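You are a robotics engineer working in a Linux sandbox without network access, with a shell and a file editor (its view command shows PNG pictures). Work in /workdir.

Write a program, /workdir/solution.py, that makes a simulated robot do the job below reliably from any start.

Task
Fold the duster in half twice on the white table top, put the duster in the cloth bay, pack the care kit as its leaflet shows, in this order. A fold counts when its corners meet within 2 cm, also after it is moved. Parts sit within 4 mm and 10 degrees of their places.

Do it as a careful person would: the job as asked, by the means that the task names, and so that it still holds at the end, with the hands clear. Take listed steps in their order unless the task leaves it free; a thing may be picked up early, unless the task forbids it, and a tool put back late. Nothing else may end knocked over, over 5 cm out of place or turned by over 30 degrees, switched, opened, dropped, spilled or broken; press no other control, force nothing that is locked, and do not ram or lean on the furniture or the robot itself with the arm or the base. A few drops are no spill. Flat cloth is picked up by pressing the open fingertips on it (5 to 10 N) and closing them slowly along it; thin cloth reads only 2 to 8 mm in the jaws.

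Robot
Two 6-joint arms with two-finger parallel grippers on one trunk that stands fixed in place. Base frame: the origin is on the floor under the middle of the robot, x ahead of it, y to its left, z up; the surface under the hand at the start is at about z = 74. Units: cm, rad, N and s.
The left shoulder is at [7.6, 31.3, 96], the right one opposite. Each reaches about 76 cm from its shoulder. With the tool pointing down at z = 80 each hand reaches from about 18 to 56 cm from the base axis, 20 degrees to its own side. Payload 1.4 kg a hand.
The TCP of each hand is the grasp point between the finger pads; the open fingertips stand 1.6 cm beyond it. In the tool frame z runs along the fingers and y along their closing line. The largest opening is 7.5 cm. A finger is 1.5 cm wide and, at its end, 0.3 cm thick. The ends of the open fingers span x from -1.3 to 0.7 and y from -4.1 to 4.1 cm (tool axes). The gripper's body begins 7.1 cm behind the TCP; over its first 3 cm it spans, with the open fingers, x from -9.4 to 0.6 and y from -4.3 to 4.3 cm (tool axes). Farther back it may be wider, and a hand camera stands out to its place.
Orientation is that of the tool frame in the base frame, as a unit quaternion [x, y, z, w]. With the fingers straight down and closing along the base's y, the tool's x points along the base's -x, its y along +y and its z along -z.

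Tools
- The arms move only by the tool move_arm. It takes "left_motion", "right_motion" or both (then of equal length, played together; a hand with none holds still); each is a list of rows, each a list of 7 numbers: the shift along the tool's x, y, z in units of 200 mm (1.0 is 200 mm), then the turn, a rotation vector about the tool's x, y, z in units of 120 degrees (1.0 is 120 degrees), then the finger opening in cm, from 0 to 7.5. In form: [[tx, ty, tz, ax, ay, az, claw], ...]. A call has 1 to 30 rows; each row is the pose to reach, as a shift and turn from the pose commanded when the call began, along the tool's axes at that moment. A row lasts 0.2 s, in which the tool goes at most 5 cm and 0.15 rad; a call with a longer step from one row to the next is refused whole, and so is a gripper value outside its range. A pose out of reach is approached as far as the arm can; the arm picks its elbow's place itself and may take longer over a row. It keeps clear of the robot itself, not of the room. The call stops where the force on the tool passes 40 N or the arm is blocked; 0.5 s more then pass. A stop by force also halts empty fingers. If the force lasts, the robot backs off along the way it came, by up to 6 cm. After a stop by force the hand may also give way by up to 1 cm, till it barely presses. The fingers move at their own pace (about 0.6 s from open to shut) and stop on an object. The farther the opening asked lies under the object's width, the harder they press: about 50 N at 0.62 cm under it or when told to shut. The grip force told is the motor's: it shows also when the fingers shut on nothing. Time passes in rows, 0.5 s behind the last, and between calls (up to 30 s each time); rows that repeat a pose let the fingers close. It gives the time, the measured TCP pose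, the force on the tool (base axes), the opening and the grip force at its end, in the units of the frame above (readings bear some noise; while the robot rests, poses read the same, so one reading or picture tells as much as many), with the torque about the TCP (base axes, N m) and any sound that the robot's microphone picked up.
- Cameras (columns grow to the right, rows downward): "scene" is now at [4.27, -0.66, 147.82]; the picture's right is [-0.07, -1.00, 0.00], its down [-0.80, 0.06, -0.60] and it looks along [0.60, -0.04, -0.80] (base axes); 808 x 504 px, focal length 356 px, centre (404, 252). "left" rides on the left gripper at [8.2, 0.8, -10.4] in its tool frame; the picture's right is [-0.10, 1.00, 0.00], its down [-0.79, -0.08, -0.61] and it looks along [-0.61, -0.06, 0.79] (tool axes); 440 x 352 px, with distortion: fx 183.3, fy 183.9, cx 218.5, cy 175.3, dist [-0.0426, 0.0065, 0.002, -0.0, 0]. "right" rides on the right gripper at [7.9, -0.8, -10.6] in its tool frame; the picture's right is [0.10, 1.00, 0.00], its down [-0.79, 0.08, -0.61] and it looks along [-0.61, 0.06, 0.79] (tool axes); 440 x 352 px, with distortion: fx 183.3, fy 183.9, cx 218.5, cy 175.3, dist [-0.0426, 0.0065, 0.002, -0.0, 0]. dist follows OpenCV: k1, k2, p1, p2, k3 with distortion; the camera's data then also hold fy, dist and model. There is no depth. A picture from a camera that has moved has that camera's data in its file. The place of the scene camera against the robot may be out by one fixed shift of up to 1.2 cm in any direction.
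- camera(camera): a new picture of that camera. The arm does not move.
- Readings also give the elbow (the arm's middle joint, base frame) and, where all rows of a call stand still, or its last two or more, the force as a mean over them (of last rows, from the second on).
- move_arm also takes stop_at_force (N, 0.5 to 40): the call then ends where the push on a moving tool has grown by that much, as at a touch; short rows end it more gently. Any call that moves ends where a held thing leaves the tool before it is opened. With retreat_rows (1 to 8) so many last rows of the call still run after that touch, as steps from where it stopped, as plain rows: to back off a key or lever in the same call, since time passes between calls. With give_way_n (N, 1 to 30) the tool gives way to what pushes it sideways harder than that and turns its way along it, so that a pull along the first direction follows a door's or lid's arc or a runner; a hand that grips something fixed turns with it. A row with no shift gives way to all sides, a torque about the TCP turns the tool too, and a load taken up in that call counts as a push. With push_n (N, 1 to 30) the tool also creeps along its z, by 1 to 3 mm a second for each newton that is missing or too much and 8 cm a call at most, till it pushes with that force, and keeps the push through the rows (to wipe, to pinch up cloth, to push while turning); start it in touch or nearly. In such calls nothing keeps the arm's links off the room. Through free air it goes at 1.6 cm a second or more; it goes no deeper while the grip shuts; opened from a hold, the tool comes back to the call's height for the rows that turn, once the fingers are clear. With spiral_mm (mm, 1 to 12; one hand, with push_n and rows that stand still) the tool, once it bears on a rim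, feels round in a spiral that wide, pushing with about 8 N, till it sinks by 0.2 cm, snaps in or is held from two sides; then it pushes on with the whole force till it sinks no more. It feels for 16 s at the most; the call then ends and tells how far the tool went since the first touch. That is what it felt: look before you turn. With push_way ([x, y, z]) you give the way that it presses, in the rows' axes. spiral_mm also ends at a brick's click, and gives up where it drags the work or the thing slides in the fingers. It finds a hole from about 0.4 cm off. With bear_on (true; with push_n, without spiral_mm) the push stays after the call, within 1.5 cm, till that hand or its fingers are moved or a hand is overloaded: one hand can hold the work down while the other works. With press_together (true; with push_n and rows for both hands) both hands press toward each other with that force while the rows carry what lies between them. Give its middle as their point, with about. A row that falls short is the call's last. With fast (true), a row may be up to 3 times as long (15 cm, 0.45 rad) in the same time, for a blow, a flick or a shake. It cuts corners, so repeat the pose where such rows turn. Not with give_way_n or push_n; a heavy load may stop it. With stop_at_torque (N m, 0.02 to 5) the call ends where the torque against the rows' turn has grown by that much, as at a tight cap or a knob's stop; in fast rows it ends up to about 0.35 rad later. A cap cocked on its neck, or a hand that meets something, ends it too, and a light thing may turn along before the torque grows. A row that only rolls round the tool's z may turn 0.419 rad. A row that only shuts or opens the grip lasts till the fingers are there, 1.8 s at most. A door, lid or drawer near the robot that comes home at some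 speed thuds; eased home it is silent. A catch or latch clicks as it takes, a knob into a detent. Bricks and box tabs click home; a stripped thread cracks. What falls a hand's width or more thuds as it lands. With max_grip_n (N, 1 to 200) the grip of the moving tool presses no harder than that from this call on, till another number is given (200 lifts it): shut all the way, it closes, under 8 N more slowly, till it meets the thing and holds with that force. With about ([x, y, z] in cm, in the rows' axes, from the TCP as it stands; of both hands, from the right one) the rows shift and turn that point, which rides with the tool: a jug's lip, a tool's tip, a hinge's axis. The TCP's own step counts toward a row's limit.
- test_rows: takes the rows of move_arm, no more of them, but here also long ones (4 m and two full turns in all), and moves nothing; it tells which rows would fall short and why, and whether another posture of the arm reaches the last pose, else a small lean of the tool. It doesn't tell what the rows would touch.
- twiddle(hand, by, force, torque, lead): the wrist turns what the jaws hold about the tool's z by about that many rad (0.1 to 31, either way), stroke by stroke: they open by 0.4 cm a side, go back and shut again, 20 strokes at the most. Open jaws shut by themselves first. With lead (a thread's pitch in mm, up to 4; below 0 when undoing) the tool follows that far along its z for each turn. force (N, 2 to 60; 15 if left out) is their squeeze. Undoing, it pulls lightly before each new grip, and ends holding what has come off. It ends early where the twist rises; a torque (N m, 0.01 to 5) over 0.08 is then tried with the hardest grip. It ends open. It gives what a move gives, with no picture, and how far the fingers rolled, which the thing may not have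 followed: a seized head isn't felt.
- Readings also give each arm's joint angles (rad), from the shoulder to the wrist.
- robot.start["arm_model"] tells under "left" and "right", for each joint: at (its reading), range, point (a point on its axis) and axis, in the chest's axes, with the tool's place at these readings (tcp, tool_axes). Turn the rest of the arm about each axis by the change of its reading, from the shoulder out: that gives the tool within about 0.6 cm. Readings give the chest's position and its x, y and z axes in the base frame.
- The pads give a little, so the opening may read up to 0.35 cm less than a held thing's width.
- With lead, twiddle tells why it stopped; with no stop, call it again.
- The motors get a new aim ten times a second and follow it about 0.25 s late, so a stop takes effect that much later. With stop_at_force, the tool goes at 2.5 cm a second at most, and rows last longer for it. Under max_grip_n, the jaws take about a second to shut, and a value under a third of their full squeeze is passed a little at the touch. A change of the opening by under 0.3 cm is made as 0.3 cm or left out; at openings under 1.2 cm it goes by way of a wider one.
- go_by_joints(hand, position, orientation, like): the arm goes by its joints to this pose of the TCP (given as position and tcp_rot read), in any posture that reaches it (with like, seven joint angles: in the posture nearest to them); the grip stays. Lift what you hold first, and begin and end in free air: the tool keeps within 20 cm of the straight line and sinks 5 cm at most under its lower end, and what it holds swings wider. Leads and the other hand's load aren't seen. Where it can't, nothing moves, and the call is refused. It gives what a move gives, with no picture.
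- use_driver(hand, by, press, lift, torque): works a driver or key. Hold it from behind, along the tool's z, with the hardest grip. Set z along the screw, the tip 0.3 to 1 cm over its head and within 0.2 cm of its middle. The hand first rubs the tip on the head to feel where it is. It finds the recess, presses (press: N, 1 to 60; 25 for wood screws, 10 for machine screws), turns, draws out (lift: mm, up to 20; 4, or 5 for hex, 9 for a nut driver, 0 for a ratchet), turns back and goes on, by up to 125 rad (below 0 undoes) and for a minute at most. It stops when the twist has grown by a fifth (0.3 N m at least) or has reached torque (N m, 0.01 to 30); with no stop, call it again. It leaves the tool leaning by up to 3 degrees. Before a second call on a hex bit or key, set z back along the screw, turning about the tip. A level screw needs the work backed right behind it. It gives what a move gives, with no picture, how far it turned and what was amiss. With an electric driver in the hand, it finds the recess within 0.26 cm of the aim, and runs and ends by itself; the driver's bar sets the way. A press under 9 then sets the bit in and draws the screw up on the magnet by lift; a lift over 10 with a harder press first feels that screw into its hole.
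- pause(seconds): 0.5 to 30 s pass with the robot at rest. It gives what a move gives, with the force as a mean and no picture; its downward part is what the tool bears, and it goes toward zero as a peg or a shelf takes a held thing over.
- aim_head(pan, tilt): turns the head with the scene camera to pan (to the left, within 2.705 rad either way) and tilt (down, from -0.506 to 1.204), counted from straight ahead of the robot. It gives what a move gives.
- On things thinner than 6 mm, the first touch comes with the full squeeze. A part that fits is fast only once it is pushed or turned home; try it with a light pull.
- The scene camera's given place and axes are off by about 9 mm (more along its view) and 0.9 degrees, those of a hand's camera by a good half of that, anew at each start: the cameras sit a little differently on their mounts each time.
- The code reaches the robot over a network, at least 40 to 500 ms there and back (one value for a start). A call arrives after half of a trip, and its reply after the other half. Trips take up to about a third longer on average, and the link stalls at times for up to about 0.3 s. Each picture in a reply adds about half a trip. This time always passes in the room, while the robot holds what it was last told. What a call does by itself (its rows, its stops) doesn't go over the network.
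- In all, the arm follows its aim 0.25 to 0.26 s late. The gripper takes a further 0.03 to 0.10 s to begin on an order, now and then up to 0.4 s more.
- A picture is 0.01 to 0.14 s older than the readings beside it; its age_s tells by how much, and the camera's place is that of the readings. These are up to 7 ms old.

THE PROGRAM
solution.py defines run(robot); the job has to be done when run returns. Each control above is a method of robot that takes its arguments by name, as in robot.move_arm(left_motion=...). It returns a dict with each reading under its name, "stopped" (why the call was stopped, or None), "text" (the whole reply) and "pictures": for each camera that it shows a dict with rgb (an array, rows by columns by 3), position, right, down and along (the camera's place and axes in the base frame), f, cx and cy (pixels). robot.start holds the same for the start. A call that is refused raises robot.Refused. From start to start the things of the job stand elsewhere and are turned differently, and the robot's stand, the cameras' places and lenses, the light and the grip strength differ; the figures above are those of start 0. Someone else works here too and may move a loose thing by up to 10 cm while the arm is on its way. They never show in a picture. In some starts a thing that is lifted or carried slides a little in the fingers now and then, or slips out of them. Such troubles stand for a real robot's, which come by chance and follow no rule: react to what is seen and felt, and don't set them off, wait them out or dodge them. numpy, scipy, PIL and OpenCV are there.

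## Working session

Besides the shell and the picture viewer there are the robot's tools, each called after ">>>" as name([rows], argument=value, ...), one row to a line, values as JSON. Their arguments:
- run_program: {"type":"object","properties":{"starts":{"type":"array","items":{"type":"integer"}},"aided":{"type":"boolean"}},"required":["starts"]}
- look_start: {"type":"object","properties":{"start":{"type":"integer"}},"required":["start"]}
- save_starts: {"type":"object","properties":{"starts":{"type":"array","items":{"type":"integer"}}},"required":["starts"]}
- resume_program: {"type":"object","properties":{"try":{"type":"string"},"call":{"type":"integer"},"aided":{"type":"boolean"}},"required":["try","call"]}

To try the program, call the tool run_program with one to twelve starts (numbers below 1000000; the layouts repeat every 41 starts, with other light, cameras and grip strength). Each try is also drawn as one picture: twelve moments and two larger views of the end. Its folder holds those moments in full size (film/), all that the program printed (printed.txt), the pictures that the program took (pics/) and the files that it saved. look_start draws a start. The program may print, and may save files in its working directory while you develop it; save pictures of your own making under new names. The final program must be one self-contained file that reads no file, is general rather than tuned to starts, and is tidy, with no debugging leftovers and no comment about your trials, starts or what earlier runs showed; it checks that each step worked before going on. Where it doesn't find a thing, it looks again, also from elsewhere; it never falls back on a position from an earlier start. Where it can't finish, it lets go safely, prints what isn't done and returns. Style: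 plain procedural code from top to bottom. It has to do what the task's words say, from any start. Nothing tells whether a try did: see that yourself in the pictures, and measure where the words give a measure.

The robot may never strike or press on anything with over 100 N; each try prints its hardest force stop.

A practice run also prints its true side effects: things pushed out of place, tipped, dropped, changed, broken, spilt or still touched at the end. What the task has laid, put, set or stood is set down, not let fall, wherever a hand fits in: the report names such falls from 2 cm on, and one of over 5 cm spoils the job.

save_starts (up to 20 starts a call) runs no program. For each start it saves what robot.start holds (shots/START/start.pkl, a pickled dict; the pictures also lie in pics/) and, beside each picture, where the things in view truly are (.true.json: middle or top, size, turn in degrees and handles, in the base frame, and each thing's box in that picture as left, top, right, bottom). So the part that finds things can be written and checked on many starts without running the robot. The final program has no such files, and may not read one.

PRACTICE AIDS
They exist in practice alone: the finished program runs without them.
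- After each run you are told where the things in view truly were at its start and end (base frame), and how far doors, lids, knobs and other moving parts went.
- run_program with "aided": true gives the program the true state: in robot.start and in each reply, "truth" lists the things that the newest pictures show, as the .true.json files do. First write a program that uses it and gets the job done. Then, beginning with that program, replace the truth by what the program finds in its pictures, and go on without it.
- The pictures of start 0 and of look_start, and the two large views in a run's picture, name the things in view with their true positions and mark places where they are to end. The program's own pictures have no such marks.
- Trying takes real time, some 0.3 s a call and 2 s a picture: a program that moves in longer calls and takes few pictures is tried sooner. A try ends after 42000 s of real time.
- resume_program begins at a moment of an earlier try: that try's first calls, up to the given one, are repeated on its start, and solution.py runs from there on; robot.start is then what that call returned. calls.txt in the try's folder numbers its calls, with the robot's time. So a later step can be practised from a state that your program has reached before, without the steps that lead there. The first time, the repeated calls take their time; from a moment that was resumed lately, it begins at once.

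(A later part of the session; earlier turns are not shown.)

```bash
cd /workdir/dev && sed -n '720,$p' e_cloth.py; cat f_run.py
```

```text
    print("UNFOLD")  # DEV
    if fit_together(holds):
        take_up(holds)
        lay_out(norm(between_hands()), HANGS - 2.2)
        smooth_far_hem()


def turn_strip(outline):
    """Presses both hands on the duster that is folded once and turns it on the table till it points ahead."""
    middle, first, _, _ = rectangle_of(outline)
    goal, frames = np.array([max(49.0, S["zone"][0] + 17), S["zone"][1] + 1]), []
    for share in [0] * 5 + list(np.linspace(0, 1, 20)) + [1] * 2:
        angle, centre = first * (1 - share), middle + share * (goal - middle)
        frames.append({hand: holding(hand, centre - side * 9 * heading(angle), 0.5, rot([-0.3 * side * math.cos(angle), 0, 0])
                                     @ tool(angle + 0.455 - 0.925 * side)) for hand, side in SIDE.items()})
    S["grip"].update({hand: 0.0 for hand in SIDE})
    approach({hand: raised(pose, 4.0) for hand, pose in frames[0].items()})
    if play(rows_through([{hand: (*raised(pose, up), 0.0) for hand, pose in frames[0].items()} for up in (1.5, 0.3, 0.3)], 2.0)):
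        press([{hand: (p - at(give_of(hand, (p, R)), 0) * min(k / 4, 1), R, 0.0) for hand, (p, R) in frame.items()}
               for k, frame in enumerate(frames)], 4)
    travel({hand: [(S["aim"][hand][0] + [0, side, 3.0], S["aim"][hand][1])] for hand, side in SIDE.items()}, 2.0)


def at_hem(ahead, trail, pitch):
    return rot(at(left_of(ahead) * trail, 0)) @ tool(angle_of(ahead) - math.pi / 2, pitch)


def at_crease(ahead, trail, yaw):
    return rot(at(left_of(ahead) * trail, 0)) @ rot(at(0.45 * ahead, 0)) @ tool(angle_of(ahead) + yaw)


def take_both_layers(corners, ahead):
    """Takes the near end of the strip. A scoop would leave the lower of the two loose corners lying. So the right hand
    lifts the crease, and the left one slides a finger under both hems beside the corners that still lie."""
    def crease_up(share):
        spot = crease + share ** 2 * (3.0 * ahead + 3.0 * along)
        return holding("right", spot, 8.4 * share, at_crease(ahead, 0.4 * share ** 2, 0.0), ahead)

    def under_hem(depth, height, opening=6.0):
        R = at_hem(ahead, -0.6, 0.6)
        lower_tip = at(corner + depth * ahead - 3.7 * along, TABLE_Z + height) + behind
        return lower_tip + R[:, 1] * np.sign(R[:2, 1] @ ahead) * opening / 2 - R @ TIP, R, float(opening)

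    along, corner, behind = left_of(ahead), corners["left"]["tip"], np.zeros(3)
    hold = corner_hold("right", corners["right"], 1, 0.12, 2.7, 2.6)
    if hold is None:
        raise LostHold
    take_up({"right": hold}, layers=2)
    crease, S["grip"]["left"] = tip_of("right")[:2], 6.0
    carry_cloth({"right": [crease_up(share) for share in (0.35, 0.6, 0.8, 1, 1)]}, 1.0)
    outline = see_cloth("tent")
    corner = max(outline[np.linalg.norm(outline - corner, axis=1) < 5], default=corner,
                 key=lambda point: point @ (0.38 * along - 0.92 * ahead)) - 0.55 * ahead
    print("TENT", (corner - corners["left"]["tip"]) @ np.array([ahead, along]).T, tr() and sorted([((np.array(c[:2]) + gauge() - corner) @ np.array([ahead, along]).T).round(1).tolist() for c in tr()[0]], key=norm)[:2])  # DEV
    p, R, _ = under_hem(-1.5, 4.0)
    approach({"left": (p + at(5 * along, 0), R)})
    play(rows_through([{"left": under_hem(-1.5, height)} for height in (3.5, 2.0, 2.0, 2.0)], 1.0))
    behind = np.clip(S["aim"]["left"][0] - S["pose"]["left"][0], -1.5, 1.5)
    print("behind", behind); show("ready", ahead)  # DEV
    play(rows_through([{"left": under_hem(depth, 1.1)} for depth in (-0.7, 1.6, 1.6)], 0.8))
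    show("in", ahead)  # DEV
    for height in (1.1, 1.6):
        if play([{"left": under_hem(1.6, height, opening)} for opening in (*np.arange(gap("left"), 0.6, -0.4), 0, 0, 0)]):
            break
    show("shut", ahead)  # DEV
    if not all(map(has_cloth, SIDE)) or gap("left") > 0.3:
        play(rows_through([{"left": under_hem(-3, 4.0, 3.0)}], 0.5))
        travel({"right": [crease_up(share) for share in (0.8, 0.6, 0.4, 0.15)]}, 1.0)
        raise LostHold


def with_strip(corner, span, stations):
    """The ways of the hands that hold the strip's end, through stations: how far short of this far left corner, how
    high, and how much the fingers trail. The twist of the crease in the right hand takes up some cloth."""
    ahead = heading(angle_of(corner["inward"]) + 0.75 * math.pi)
    left = corner["tip"] - 4.2 * left_of(ahead)
    right = left - span * left_of(ahead)
    return {"left": [holding("left", left - short * ahead, height, at_hem(ahead, trail, 0.3), ahead)
                     for short, height, trail in stations],
            "right": [holding("right", right - short * ahead, 0.85 * height, at_crease(ahead, max(trail, 0.4), -1.1), ahead)
                      for short, height, trail in stations]}


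def second_fold(outline):
    """Folds the strip into a square: takes its near end, draws the strip into reach, and lays that end on the far one."""
    middle, angle, length, width = rectangle_of(outline)
    ahead = heading(angle)
    corners = end_corners(middle - ahead * length / 2, -ahead, width)
    set_layers(ahead); S["P0"] = corners["left"]["tip"]; print("START", layers(ahead))  # DEV
    take_both_layers(corners, ahead)
    S["askew"], span = True, norm(tip_of("left") - tip_of("right")) + TAUT
    drawn = max(42.0, S["zone"][0] + 14) - corners["left"]["tip"][0]
    far = {"tip": corners["left"]["tip"] + drawn * ahead, "inward": heading(angle - 0.75 * math.pi), "legs": 4.75}
    carry_cloth(with_strip(far, span, [(drawn - 4, 6.5, -0.2), (13, 12.5, 0), (18.5, 15.8, 0)]), 1.5)
    for reach, stations in ((7.0, [(16, 11.8, 0), (12, 10.2, 0.1), (8.5, 7.6, 0.35)]), (2.5, [(4.7, 4.2, TRAIL)] * 2),
                            (1.5, [(2.4, 2.4, TRAIL)] + [(2.2, 1.4, TRAIL)] * 2)):
        show("lay", ahead)  # DEV
        seen = corner_in(look("left"), far, reach, CLOTH_Z + 0.3)
        far = seen or far
        behind = (S["aim"]["left"][0] - S["pose"]["left"][0])[:2] * [0, 1]
        carry_cloth(with_strip(dict(far, tip=far["tip"] + behind), span, stations), 1.3)
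    show("down", ahead)  # DEV
    ahead = heading(angle_of(far["inward"]) + 0.75 * math.pi)
    open_along(ahead, [(0.8, 0.4, 0), (1.6, 1, 0), (2.4, 1.6, 0), (3.2, 2.2, 0.2), (4, 3, 0.6), (4, 3.5, 1.6), (4, 3.8, 3), (4, 3.8, 4)])
    S.update({"folds": 2, "askew": False, "open corner": angle_of(-far["inward"])})
    keep(look("left"), "Lreleased"); print("RELEASED", layers(ahead))  # DEV


# ---------------------------------------------------------------- putting the duster in the bay

# The way of the fingers that tow the duster over the rim: x and y from the middle of the bay, and the height.
TOWING = [(-9.2, 14.5, 6), (-7.6, 10.7, 7), (-5.6, 6.9, 6.5), (-1.8, 1.1, 5.2), (0.6, -2, 3.4), (3.6, -5.2, 1.6)]


def diagonal_of(outline):
    """The middle of the folded duster, and the way from there to its open corner."""
    middle, angle, length, width = rectangle_of(outline)
    S["open corner"] += wrap(angle + math.pi / 4 - S["open corner"], math.pi / 2)
    out = heading(S["open corner"])
    return middle, out * (width + length) / math.sqrt(8)


def from_bay(x, y):
    return placed(np.array([BAY_X + x, y, 0]), S["caddy"])[:2]


def beside_bay():
    """Where the middle of the folded duster lies before it is towed into the bay."""
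    return np.maximum(from_bay(-14, 24.5), [27.0, -math.inf])


def turn_to_bay():
    """How far the folded duster has to turn for the corner where its creases meet to point at the bay."""
    return wrap(angle_of(S["caddy"][1][:, 0]) + 2.21 - S["open corner"])


def is_beside_bay(outline):
    middle, _ = diagonal_of(outline)
    return norm(middle - beside_bay()) < 4.5 and abs(turn_to_bay()) < 0.4


def slide_to_bay(outline):
    """Presses the open fingertips on the folded duster and slides it beside the bay."""
    middle, diagonal = diagonal_of(outline)
    turn = turn_to_bay()
    poses = [holding("right", middle + share * (beside_bay() - middle), 0.7,
                     tool(bearing("right", (middle + beside_bay()) / 2) + turn * (share - 0.5)))
             for share in list(np.linspace(0, 1, 27)) + [1] * 3]
    S["grip"]["right"] = 7.0
    approach({"right": raised(poses[0], 4.0)})
    if play(rows_through([{"right": (*raised(poses[0], up), 7.0)} for up in (1.5, 0.5, 0.5)], 2.0)):
        bear_evenly({"right": poses[0]}, 4)
        p0, R0 = S["aim"]["right"]
        press([{"right": (p + p0 - poses[0][0], R0 @ poses[0][1].T @ R, 7.0)} for p, R in poses], 4)
        S["open corner"] += turn
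    st("right", "slid")  # DEV
    straight("right", *raised(S["aim"]["right"], 5.0), step=1.5)


def stow(outline):
    """Scoops up the corner where both creases meet, which holds all layers alike, and tows the duster into the bay."""
    middle, diagonal = diagonal_of(outline)
    inward, depth = unit(diagonal), 5.0
    hold = hold_at("right", middle - diagonal + inward * (depth - OUTSIDE) / 2,
                   angle_of(inward) - math.pi / 2 + np.array([0, 0.2, -0.2, -0.4]), 0.1, depth + OUTSIDE,
                   {"tip": middle - diagonal, "inward": inward}, inward)
    if hold is None:
        raise LostHold
    R, turn = take_up({"right": hold}, 8, 4)["right"]["pose"][1], turn_to_bay() + 0.1
    watch("right", "got"); print("GOT", layers(heading(S["open corner"] - math.pi / 4)))  # DEV
    way = [holding("right", tip_of("right")[:2] - 2 * inward, 3.0, R)]
    way += [holding("right", from_bay(x, y), height, rot([0, 0, turn]) @ R) for x, y, height in TOWING]
    carry_cloth({"right": way}, 1.3)
    S.update({"folds": 3, "open corner": S["open corner"] + turn})
    watch("right", "tow"); print("TOW", layers(heading(S["open corner"] - math.pi / 4)))  # DEV
    steps = [(opening, opening, 0) for opening in (0.6, 1.2, 1.8, 2.4, 3, 3)] + [(3, 3, up) for up in (1.5, 3, 5, 7)]
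    open_along(-heading(S["open corner"]), steps, ["right"])


def corner_views(corners):
    """Close pictures of these corners, from outside and from so low down that the edges of the layers show."""
    poses = {}
    for hand, corner in corners.items():
        spot = corner["tip"] + 6.5 * corner["inward"]
        yaw = bearing(hand, spot) + np.clip(wrap(angle_of(corner["inward"]) - bearing(hand, spot)), -1.7, 1.7)
        poses[hand] = holding(hand, spot, 2.4 + 8 * level_at(spot), tool(yaw, 0.62 - 0.5 * level_at(spot)))
        S["grip"][hand] = OPEN
    if all(norm(pose[0] - S["aim"][hand][0]) < 12 for hand, pose in poses.items()):
        travel({hand: [raised(pose, 1.5), pose, pose] for hand, pose in poses.items()})
    else:
        approach(poses)
    return {hand: look(hand) for hand in corners}


def edge_marks(light):
    """Where this even picture of a corner shows sharp lines; those along its rows or columns may be faint."""
    detail, marks = cv2.GaussianBlur(light, (0, 0), 1.5) - cv2.GaussianBlur(light, (0, 0), 3.2), 0
    for across, down, least in ((0.1, 0.1, 0.014), (12, 0.1, 0.011), (0.1, 12, 0.011)):
        drawn_out = cv2.GaussianBlur(detail, (0, 0), sigmaX=across, sigmaY=down)
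        contrast = cv2.GaussianBlur(np.hypot(drawn_out, 3 * np.hypot(*np.gradient(drawn_out))), (0, 0), 1.5)
        crest = contrast > 0.7 * cv2.dilate(contrast, np.ones((15, 15))) * (across != down)
        marks |= np.uint8(crest & (contrast > max(least, 2.6 * np.median(contrast[100:, 100:]))))
    _, labels, sizes, _ = cv2.connectedComponentsWithStats(marks)
    return marks * (sizes[:, 2:4].max(1) > 24)[labels]


def top_corner(view, corner, z):
    """The corner of the top layer: the nearest point to the outline's corner that can be reached from well inside
    without crossing an edge."""
    legs = np.array([heading(angle_of(corner["inward"]) + side * math.pi / 4) for side in (1, -1)])
    spots = corner["tip"] + np.dstack(np.meshgrid(*[np.arange(-2, 8, 0.05)] * 2)) @ legs
    light = np.log(np.float32(view["rgb"]) + 10) @ np.float32([0.4, 0.4, 0.2])
    marks = edge_marks(sample(light, project(view, np.dstack([spots, np.full(spots.shape[:2], z)]))))
    smooth = cv2.erode(1 - marks, np.ones((31, 31)), borderValue=0)
    smooth[:45] = smooth[:, :45] = 0
    labels = cv2.connectedComponents(smooth)[1]
    inner = labels[140:, 140:]
    if not inner.any():
        return spots[-1, -1]
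    top = cv2.dilate(np.uint8(labels == np.bincount(inner[inner > 0]).argmax()), np.ones((43, 43)))
    return spots[top > 0][np.linalg.norm(spots[top > 0] - corner["tip"], axis=1).argmin()]


def layers_meet(corners, short, over=math.inf):
    """Whether at these corners the top layer ends less than short from the outline's corner, and less than over
    from where the corner is given."""
    views, meet = corner_views(corners), True
    for hand, corner in corners.items():
        z = CLOTH_Z + 0.2 + level_at(corner["tip"] + 5 * corner["inward"])
        seen = corner_in(views[hand], dict(corner, legs=6.0), 3.0, z)
        tip = seen and top_corner(views[hand], seen, z)
        meet &= bool(seen and norm(tip - seen["tip"]) < short and norm(tip - corner["tip"]) < over)
        checked(hand, views[hand], corners, seen, tip)  # DEV
    meet = oracle(meet)  # DEV
    return meet


def open_corner(outline):
    middle, diagonal = diagonal_of(outline)
    return {"tip": middle + diagonal, "inward": -unit(diagonal)}


def is_strip(outline):
    _, _, length, width = rectangle_of(outline)
    print("is_strip", width, length, area_of(outline) / (width * length))  # DEV
    return 13.9 < width < 15.7 and 28 < length < 31.5 and area_of(outline) > 0.9 * width * length


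def is_square(outline):
    _, _, length, width = rectangle_of(outline)
    print("is_square", width, length, area_of(outline) / (width * length))  # DEV
    return 13.5 < width and length < 16.3 and area_of(outline) > 0.84 * width * length


def is_in_bay(outline):
    return np.abs(in_caddy_frame(outline) - [BAY_X, 0]).max() < BAY_HALF + 0.6


# ---------------------------------------------------------------- the cloth's place

def choose_zone():
    """The middle of the near end of the patch of table on which the duster is spread."""
    x, y = S["table"]
    S["zone"] = np.array([max(25.0, x - 33), max(y + 1.5, -1.5)])
    S["felt table"] = {hand: TABLE_Z for hand in SIDE}


def in_zone(spots, extra=0.0):
    x, y = (spots - S["zone"]).T
    return (x < 40 + extra) & (y < 26 + extra)


def note_duster(outline):
    (x, y), sizes, angle = cv2.minAreaRect(np.float32(outline))
    S["duster"] = ((np.array([x, y, TABLE_Z]), rot([0, 0, math.radians(angle)])), np.append(sizes, 4.4) / 2, False)


def clear_zone():
    """Stands the parts that are in the duster's way farther to the left."""
    for _ in range(16):
        check_parts()
        extra = {name: 5.0 if name == "bottle" else PARTS[name]["size"][0] / 2 - 1 for name in S["parts"]}
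        names = [name for name, pose in S["parts"].items() if in_zone(pose[0][:2], extra[name])]
        names.sort(key=lambda name: (name != "bottle", norm(S["parts"][name][0][:2] - BASE["left"][:2])))
        if not any(shift_part("left", name, S["zone"] + [8, 40], lambda spots: ~in_zone(spots, extra[name] + 1.5))
                   for name in names):
            print("zone left with", names)  # DEV
            break
        park("left")


# ---------------------------------------------------------------- the job

CLOTH_STEPS = 90


def start_again(outline):
    """Forgets the folds that have gone wrong, and notes a place where the duster has a free corner."""
    middle, angle, length, width = rectangle_of(outline)
    print("REJECTED", S["folds"], dists())  # DEV
    if S["folds"] == 1:
        S["trailing"] = middle + left_of(heading(angle)) * width / 2 - heading(angle) * length / 2
    else:
        S["trailing"] = open_corner(outline)["tip"]
    was_strip = S["folds"] == 1 and abs(angle) > 1.1 and length > 27 and width < 18
    S.update(folds=0, chance=0.0)
    if was_strip:
        unfold(outline)


def work_on_duster(outline, losses):
    """Makes the next step with the duster as it lies. Tells whether it lies folded in the bay."""
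    folds, (middle, angle, _, _) = S["folds"] * (losses < 4 and not S["askew"]), rectangle_of(outline)
    if folds == 3 and is_in_bay(outline) and is_square(outline) and layers_meet({"right": open_corner(outline)}, 2.0):
        return True
    if folds == 2 and is_square(outline) and is_beside_bay(outline):
        stow(outline)
    elif folds == 2 and is_square(outline) and layers_meet({"left": open_corner(outline)}, 2.75):
        slide_to_bay(outline)
    elif folds == 1 and is_strip(outline):
        (turn_strip if abs(angle) > 0.2 or middle[0] < 47 else second_fold)(outline)
    elif S["folds"]:
        start_again(outline)
    else:
        S["chance"] = min(S["chance"] + 0.5, 5.0)
        spread_more(outline, S["chance"] + 4 * losses)
    return False


def fold_and_stow():
    """Works on the duster, looking at it before each step, till it lies folded in the bay."""
    S.update({"dice": np.random.default_rng(0), "folds": 0, "askew": False, "chance": 0.0, "last step": "", "trailing": S["zone"]})
    losses = 0
    for _ in range(CLOTH_STEPS):
        try:
            withdraw()
            outline = see_cloth("loop")
            note_duster(outline)
            each_round(outline)  # DEV
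            if work_on_duster(outline, losses):
                S["duster"] = None
                return
            losses = 0
        except LostHold:
            lost()  # DEV
            lay_aside()
            losses += 1
    raise Failed("the duster does not lie folded in the cloth bay")


def get_ready():
    """Finds everything and makes room for the work."""
    survey_things(calibrate())
    S["caddy's first y"] = S["caddy"][0][1]
    choose_zone()
    park(*SIDE)
    note_duster(see_cloth())
    bring_pockets_in_reach()
    read_labels()
    park(*SIDE)


def put_caddy_back():
    slide_caddy_sideways(S["caddy's first y"])


def free_hands():
    """After a step that could not be finished: lowers what a hand still holds till it rests, lets go and withdraws."""
    note(S["robot"].pause(seconds=0.5))
    resync(*SIDE)
    for hand in SIDE:
        if gap(hand) > S["grip"][hand] + 0.07 and S["last"][hand + "_gripper_force"] > 8:
            straight(hand, at(S["aim"][hand][0], TABLE_Z + 3), step=0.5, stop_at_force=6)
            set_grip([hand], [min(gap(hand) + 2, OPEN)] * 4)
            straight(hand, *raised(S["aim"][hand], 8.0))
    park(*SIDE)


def attempt(what, step, *arguments):
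    """Makes a step of the job. If it fails, frees the hands and says so. Tells whether it is done."""
    try:
        step(*arguments)
        return True
    except (Failed, S["robot"].Refused) as reason:
        print(f"Not done: {what} ({reason}).")
        free_hands()
        return False


def run(robot):
    begin(robot)
    if not attempt("the whole job", get_ready):
        return
    attempt("making room for the duster", clear_zone)
    attempt("folding the duster and putting it in the cloth bay", fold_and_stow)
    for name in 2 * list(PARTS):
        if name not in S["packed"]:
            attempt(f"packing the part '{name}'", pack, name)
    attempt("putting the caddy back", put_caddy_back)
    park(*SIDE)
    print("In the cloth bay:", "the folded duster." if S["duster"] is None else "nothing.", "Packed:", ", ".join(S["packed"]))
```

```bash
cd /workdir/dev && cat d_parts.py | head -330
```

```text
# ---------------------------------------------------------------- what stands where

SEEN = 0.3


def find_table(view):
    """The middle of the table top: its outline is tried round about the caddy and the duster."""
    spots = grid(S["caddy"][0][:2] + [0, 18], S["caddy"][0][:2] + [26, 46], 0.5)
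    return best_pose(TABLE, [view], spots, TABLE_Z, [np.eye(3)])[1][0][:2]


def block(low, high):
    """An obstacle (pose, half sizes, is round) that is square to the base frame."""
    low, high = np.array(low, float), np.array(high, float)
    return ((low + high) / 2, np.eye(3)), (high - low) / 2, False


def obstacles(without=()):
    """Everything that a hand has to keep off, by name."""
    x, y = S["table"]
    things = {name: (pose, PARTS[name]["size"] / 2, PARTS[name]["round"]) for name, pose in S["parts"].items()}
    things["caddy"] = (raised(S["caddy"], 1.55), np.append(CADDY_HALF, 1.55), False)
    things["bay"] = (chain(S["caddy"], (np.array([BAY_X, 0, 2.0]), np.eye(3))), np.array([11.0, 11.0, 2.0]), False)
    things["plate"] = block((-20, -PLATE[1], 78), PLATE - [0.5, 0, 0.5])
    things["leaflet"] = block((x + 8, y - 54, 70), (x + 34, y + 1, 101))
    things["next table"] = block((0, y + 61, 70), (x + 40, y + 120, 78))
    if S["duster"] is not None:
        things["duster"] = S["duster"]
    return {name: thing for name, thing in things.items() if name not in without}


def distances(points, thing):
    (p, R), half, is_round = thing
    q = (points - p) @ R
    over = np.abs(q) - half
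    if is_round:
        over = np.stack([np.hypot(q[..., 0], q[..., 1]) - half[0], over[..., 2]], -1)
    return np.linalg.norm(np.maximum(over, 0), axis=-1) + np.minimum(over.max(-1), 0)


def clearance(points, things):
    return min(float(distances(points, thing).min()) for thing in things.values())


def hand_points(opening):
    """Points on the fingers, the gripper's body and its camera, in tool axes."""
    body = [[-4.4 + 5 * math.cos(a), 5 * math.sin(a), z] for a in np.arange(10) * math.pi / 5
            for z in (-7.1, -10.0, -14.0, -18.0)]
    rail = [[x, y, -7.1] for x in (0.6, -2.0, -4.5, -7.0) for y in np.linspace(-7, 7, 7)]
    camera = [[8.6 + x, y, -11.4 + z] for x in (-1.7, 1.7) for y in (-2.2, 0, 2.2) for z in (-1.7, 1.7)]
    return np.vstack([finger_points(opening, 1), finger_points(opening, -1), body, rail, camera, [[4.0, 0, -11.0]]])


def placed(points, pose):
    return pose[0] + points @ pose[1].T


def table_spots(step, border):
    x, y = S["table"]
    return grid((max(x - 34 + border, 17), y - 59 + border), (x + 34 - border, y + 59 - border), step)


def is_upright(pose):
    return pose[1][2, 2] > 0.95


def search_part(name, views, near=None, stands=False):
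    """Looks for the part in these pictures wherever nothing else is known to be. Gives its support and pose."""
    spots = table_spots(0.5, 1.5)
    if near is not None:
        spots = spots[np.linalg.norm(spots - near[:2], axis=1) < 6]
    places = np.column_stack([spots, np.full(len(spots), TABLE_Z + 1)])
    things = obstacles((name, "duster", "plate", "caddy", "bay"))
    free = np.min([distances(places, thing) - 2 * (key == "leaflet") for key, thing in things.items()], 0) > 0.3
    x, y, _ = ((places - S["caddy"][0]) @ S["caddy"][1]).T
    on_caddy = (np.abs(x) < CADDY_HALF[0]) & (np.abs(y) < CADDY_HALF[1])
    levels = [(TABLE_Z, ~on_caddy)]
    if not stands:
        levels += [(TABLE_Z + FOAM_Z, on_caddy & (x < BAY_X - BAY_HALF)), (TABLE_Z + 0.9, on_caddy & (x > BAY_X - BAY_HALF))]
    found = [(0.0, None)]
    for level, there in levels:
        for fallen in (False,) if stands else (False, True):
            if (free & there).any():
                score, pose = find_part(name, views, spots[free & there], level, fallen)
                found.append((score - 0.04 * fallen - 0.1 * (level > TABLE_Z), pose))
    print("search", name, len(views), *["%.2f %s" % (a, b[0].round(1)) for a, b in found if b and a > 0.2], S["truth"].get(TN[name], {}).get("centre"))  # DEV
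    return max(found, key=lambda pair: pair[0])


def overviews(spot, hand=None):
    """Two pictures of the spot by a hand's camera, from well above everything and from either side."""
    hand, views = hand or ("left" if spot[1] > -5 else "right"), []
    park(other_hand(hand))
    for side in (-0.4, 0.4):
        reach = np.clip(norm(spot[:2] - BASE[hand][:2]) - 4, 24, 42)
        p = at(BASE[hand][:2] + reach * heading(bearing(hand, spot) - side / 2), 93.0)
        p[0] = max(p[0], 27.0)
        here = S["aim"][hand]
        travel({hand: [with_room(hand, raised(here, max(0.0, 93 - here[0][2]))),
                       (p, tool(bearing(hand, spot) + side, 0.1 if reach > 30 else -0.1))]})
        views.append(look(hand))
    return views


def locate(name):
    """Finds a part that is not where it was thought to be: from the head, then from close by with a hand's camera."""
    last = S["parts"].pop(name, None)
    park("left", "right")
    views = [look("scene")]
    middle = at(S["table"] + [-10, 25], TABLE_Z)
    spots = [None, S.pop("lost at", middle if last is None else last[0]), middle, middle - [0, 35, 0],
             middle + [-14, 12, 0], S["caddy"][0], middle + [22, 10, 0]]
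    for spot in spots:
        if spot is not None:
            views += overviews(spot)
        score, pose = search_part(name, views)
        if score > 0.25:
            close = overviews(pose[0])
            score, pose = search_part(name, views[:1] + close, pose[0])
            if score > 0.42:
                S["parts"][name] = pose
                return
            views += close
    raise Failed(f"the part '{name}' is not to be found")


def check_parts():
    """Looks whether the loose parts still stand where they were, and finds those again that have been moved."""
    view = look("scene")
    for name, (p, R) in list(S["parts"].items()):
        places = np.column_stack([grid(p[:2] - 1.2, p[:2] + 1.2, 0.3), np.full(81, p[2])])
        score = float(support(PARTS[name], [view], places, R).max())
        before, at_the_time = S["shown"].get(name, (0.0, p))
        S["shown"][name] = (score, p)
        if name not in S["packed"] and score < 0.4 * before and norm(p - at_the_time) < 0.5:
            print("moved?", name, score, before)  # DEV
            del S["shown"][name]
            locate(name)


# ---------------------------------------------------------------- planning a part's move

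# The light wax sticks are carried with the fingers told to close by only this much more.
GENTLY = 0.25
GRIP_HEIGHT = {"pot": 5.2, "tin": 4.65, "bottle": 6.2, "cork": 6.0, **{stick: 5.7 for stick in STICKS}}


def grasp_of(name, pitch, crosswise):
    """The tool's pose in the part's frame, and how wide the part is between the fingers.
    At full stretch only the fingertips take it."""
    size, R = PARTS[name]["size"], tool(math.pi / 2 * crosswise, pitch)
    short = 0.22 * size[crosswise] * (pitch > 1.0)
    pad = at(-short * heading(math.pi / 2 * crosswise), GRIP_HEIGHT[name] - 1.0 - size[2] / 2)
    return (pad - R @ [-0.3, 0, 1.0], R), size[1 - crosswise]


def variants(name, pose):
    """The poses in which the part looks the same."""
    count = 24 if PARTS[name]["round"] else 2 if name == "cork" else 4
    ends = [pose] if PARTS[name]["round"] or is_upright(pose) else [pose, (pose[0], pose[1] @ rot([math.pi, 0, 0]))]
    return [turned(end, 2 * math.pi * k / count) for end in ends for k in range(count)]


def tool_on(pose, grasp):
    """The tool's pose for this grasp of a part at pose, with the fingertips kept off the table."""
    held_at = chain(pose, grasp)
    return raised(held_at, max(0.0, TABLE_Z + 0.35 - placed(finger_points(2, 1), held_at)[:, 2].min()))


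def behind_plate(held_at, point):
    """Whether the robot's plate hides the point from the camera of a hand at this pose."""
    eye = placed(np.array([8.0, 0, -10.5]), held_at)
    x, y, _ = eye + (point - eye) * (eye[2] - PLATE[2]) / (eye[2] - point[2])
    return eye[2] > PLATE[2] and x < PLATE[0] + 1.2 and abs(y) < PLATE[1]


def easiest(hand, options, grasp, opening, things, limit=math.inf):
    """Of (cost, part's pose) options the cheapest at which the hand can hold the part, clear of everything."""
    ranked = []
    for cost, pose in options:
        held_at = tool_on(pose, grasp)
        q = motor_joints(hand, *held_at)
        spare = min((q - LOW).min(), (HIGH - q).min())
        if spare > 0.04 and abs(held_at[1][2, 1]) < 0.15:
            ranked.append((cost + 0.25 * abs(q[5]) + 0.3 * abs(q[4]) + 2 * max(0.0, 0.3 - spare), pose, held_at))
    best, points = None, hand_points(opening)
    for cost, pose, held_at in sorted(ranked, key=lambda entry: entry[0]):
        if cost >= limit:
            break
        cloud = placed(points, held_at)
        room = min(clearance(cloud, things), cloud[:, 2].min() - TABLE_Z + 0.5)
        cost += 0.8 * max(0.0, 1.5 - room)
        cost += 0.4 * behind_plate(held_at, pose[0] - 2 * UP)
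        if room > 0.3 and cost < limit and has_room(hand, held_at):
            best, limit = (cost, pose), cost
    return best


def plan_move(hand, name, goals, pitches, without=()):
    """The best way for a hand to take the part and set it at one of the (cost, pose) goals, or None."""
    things, best = obstacles((name, "duster", *without)), None
    starts = [(0.0, pose) for pose in variants(name, S["parts"][name])]
    if PARTS[name]["round"] and is_upright(starts[0][1]):
        starts.append((0.0, (starts[0][1][0], rot([0, 0, bearing(hand, starts[0][1][0])]))))
    for pitch in sorted(np.radians(pitches), key=abs):
        for crosswise in (0, 1) if name == "cork" else (0,):
            grasp, width = grasp_of(name, pitch, crosswise)
            limit = (best["cost"] if best else math.inf) - abs(pitch)
            start = easiest(hand, starts, grasp, min(width + 2.0, OPEN), things, limit)
            goal = start and easiest(hand, goals, grasp, width + 0.8, things, limit - start[0])
            if goal:
                best = {"hand": hand, "name": name, "cost": abs(pitch) + start[0] + goal[0], "grasp": grasp,
                        "width": width, "start": start[1], "goal": goal[1], "pitch": pitch}
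    return best


def standing_places(name, hand, wanted, allowed):
    """(cost, pose) for standing the part on free table at one of the allowed spots, cheaper near wanted."""
    spots = table_spots(1.5, 5.5)
    spots = spots[allowed(spots) & (spots[:, 0] > 27) & (np.linalg.norm(spots - BASE[hand][:2], axis=1) < 56)]
    places = np.column_stack([spots, np.full(len(spots), TABLE_Z + 2)])
    room = np.min([distances(places, thing) for thing in obstacles((name,)).values()], 0) - PARTS[name]["size"][0] / 2
    costs = np.where(room > 2.0, 0.06 * np.linalg.norm(spots - wanted, axis=1) + 0.3 * np.maximum(0, 6 - room), np.inf)
    order = [i for i in np.argsort(costs) if np.isfinite(costs[i])]
    z = TABLE_Z + PARTS[name]["size"][2] / 2
    return [(costs[i], (at(spots[i], z), rot([0, 0, bearing(hand, spots[i]) + turn])))
            for i in order[:16] + order[16::len(order) // 25 + 1] for turn in (0, 0.75, -0.75, math.pi / 2, -math.pi / 2)]


def lying_places(name, hand):
    """(cost, pose) for laying a fallen part down with its top towards the hand's column, ready to be stood up."""
    p, R = S["parts"][name]
    places = standing_places(name, hand, np.array([36.0, 6 * SIDE[hand]]), lambda spots: spots[:, 0] > 30)[:80:5]
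    return [(cost, pose) for cost, (spot, _) in places for pose in variants(
        name, (at(spot, p[2]), rot([0, 0, bearing(hand, spot) + math.pi - angle_of(R[:, 2])]) @ R))]


# ---------------------------------------------------------------- moving a part

def way_over(hand, goal, load=None):
    """The hand's way to goal: empty over the top of everything, with a load (its points) as low as is safe."""
    points, things = hand_points(S["grip"][hand]), obstacles()
    points = points if load is None else np.vstack([points, load])
    ends = (S["aim"][hand], goal)
    for level in np.arange(TABLE_Z + (13 if load is None else 2.5), TABLE_Z + 15, 1.5):
        way = [raised(pose, max(0.0, level - placed(points, pose)[:, 2].min())) for pose in ends]
        way[1:1] = [(at([30, pose[0][1]], pose[0][2]), pose[1]) for pose in way
                    if pose[0][0] < 29 and abs(pose[0][1]) < 48 and norm(goal[0][:2] - ends[0][0][:2]) > 6]
        frames = frames_along({hand: way}, 2.0)[len(frames_along({hand: way[:1]}, 2.0)):]
        if all(clearance(placed(points, frame[hand][:2]), things) > 1.4 for frame in frames):
            break
    return [raised(ends[0], 1.0), with_room(hand, way[0]), *way[1:-1], with_room(hand, way[-1]), goal]


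def go_over(hand, goal, load=None):
    return travel({hand: way_over(hand, goal, load)})


def settle(hand, goal, step=2.0):
    """Moves to goal and takes up once what the soft joints leave between the command and the pose."""
    whole = straight(hand, *goal, step=step)
    behind = goal[0] - S["pose"][hand][0]
    if whole and 0.12 < norm(behind) < 1.0:
        whole = straight(hand, goal[0] + behind, goal[1])
    return whole


def closer_look(name, view, pose, radius):
    """The part's pose in a hand's picture if it still rests the same way near pose, or is hidden there; else None."""
    shape = PARTS[name]
    if behind_plate(view["tool"], pose[0]):
        return pose
    turns = [0.0] if shape["round"] and is_upright(pose) else np.arange(-0.3, 0.31, 0.15)
    spots, turns = grid(pose[0][:2] - radius, pose[0][:2] + radius, 0.2), [rot([0, 0, turn]) @ pose[1] for turn in turns]
    score, found = best_pose(shape, [unhidden(view, name, pose[0])], spots, pose[0][2], turns, shaded=True)
    keep(view, name + "_look", shapes=[(shape, found)] if found else [])  # DEV
    print("look", name, "%.2f" % score, found and found[0] - pose[0], S["truth"].get(TN[name], {}).get("centre"))  # DEV
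    return found if score > SEEN else pose if score > 0.15 and radius < 1 else None


def take(plan):
    """Grips the part as planned. Gives its pose in the tool's frame, or None if it was not there or not gripped."""
    hand, name, grasp, pose = plan["hand"], plan["name"], plan["grasp"], plan["start"]
    S["grip"][hand] = min(plan["width"] + 2.0, OPEN)
    top = placed(PARTS[name]["edges"][0], pose)[:, 2].max()
    above = top + 1.0 - placed(finger_points(2, 1), tool_on(pose, grasp))[:, 2].min()
    if not go_over(hand, raised(tool_on(pose, grasp), above)):
        return None
    for radius, height in ((1.6, above), (0.6, 0.0)):
        seen = closer_look(name, look(hand), pose, radius)
        if seen is None:
            straight(hand, *raised(S["aim"][hand], above - height))
            return None
        pose = S["parts"][name] = seen
        goal = tool_on(pose, grasp)
        if height and norm(goal[0][:2] - S["pose"][hand][0][:2]) > 0.3:
            straight(hand, *raised(goal, height))
        if (height or norm(goal[0] - S["pose"][hand][0]) > 0.15) and not settle(hand, goal):
            straight(hand, *raised(S["aim"][hand], above))
            return None
    set_grip([hand], [plan["width"] + 0.8, plan["width"] + 0.3, 0.0, 0.0])
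    st(hand, "gripped")  # DEV
    if not holds(plan):
        let_go_of(plan)
        return None
    if name in STICKS:
        S["grip"][hand] = gap(hand) - GENTLY
    view = look(hand)
    return in_hand(plan, view, centred(name, chain(inverse(view["tool"]), pose)))


def centred(name, held):
    """The part's pose in the tool's frame once the pads have centred and squared it."""
    p, R = held
    closing = R[1] * [1, 1, 0] if PARTS[name]["round"] else np.round(R[1])
    return p * [1, 0, 1], rot(np.cross(R @ unit(closing), [0, 1, 0])) @ R


def holds(plan):
    return abs(gap(plan["hand"]) - plan["width"]) < 0.7


def let_go_of(plan, by=1.6):
    """Opens the fingers and lifts them clear of the part."""
    hand = plan["hand"]
    set_grip([hand], [min(plan["width"] + extra, OPEN) for extra in (0.3, by, by)])
    travel({hand: [raised(S["aim"][hand], 4.0 if plan["name"] != "bottle" else 8.0)]}, step=2.0)
```

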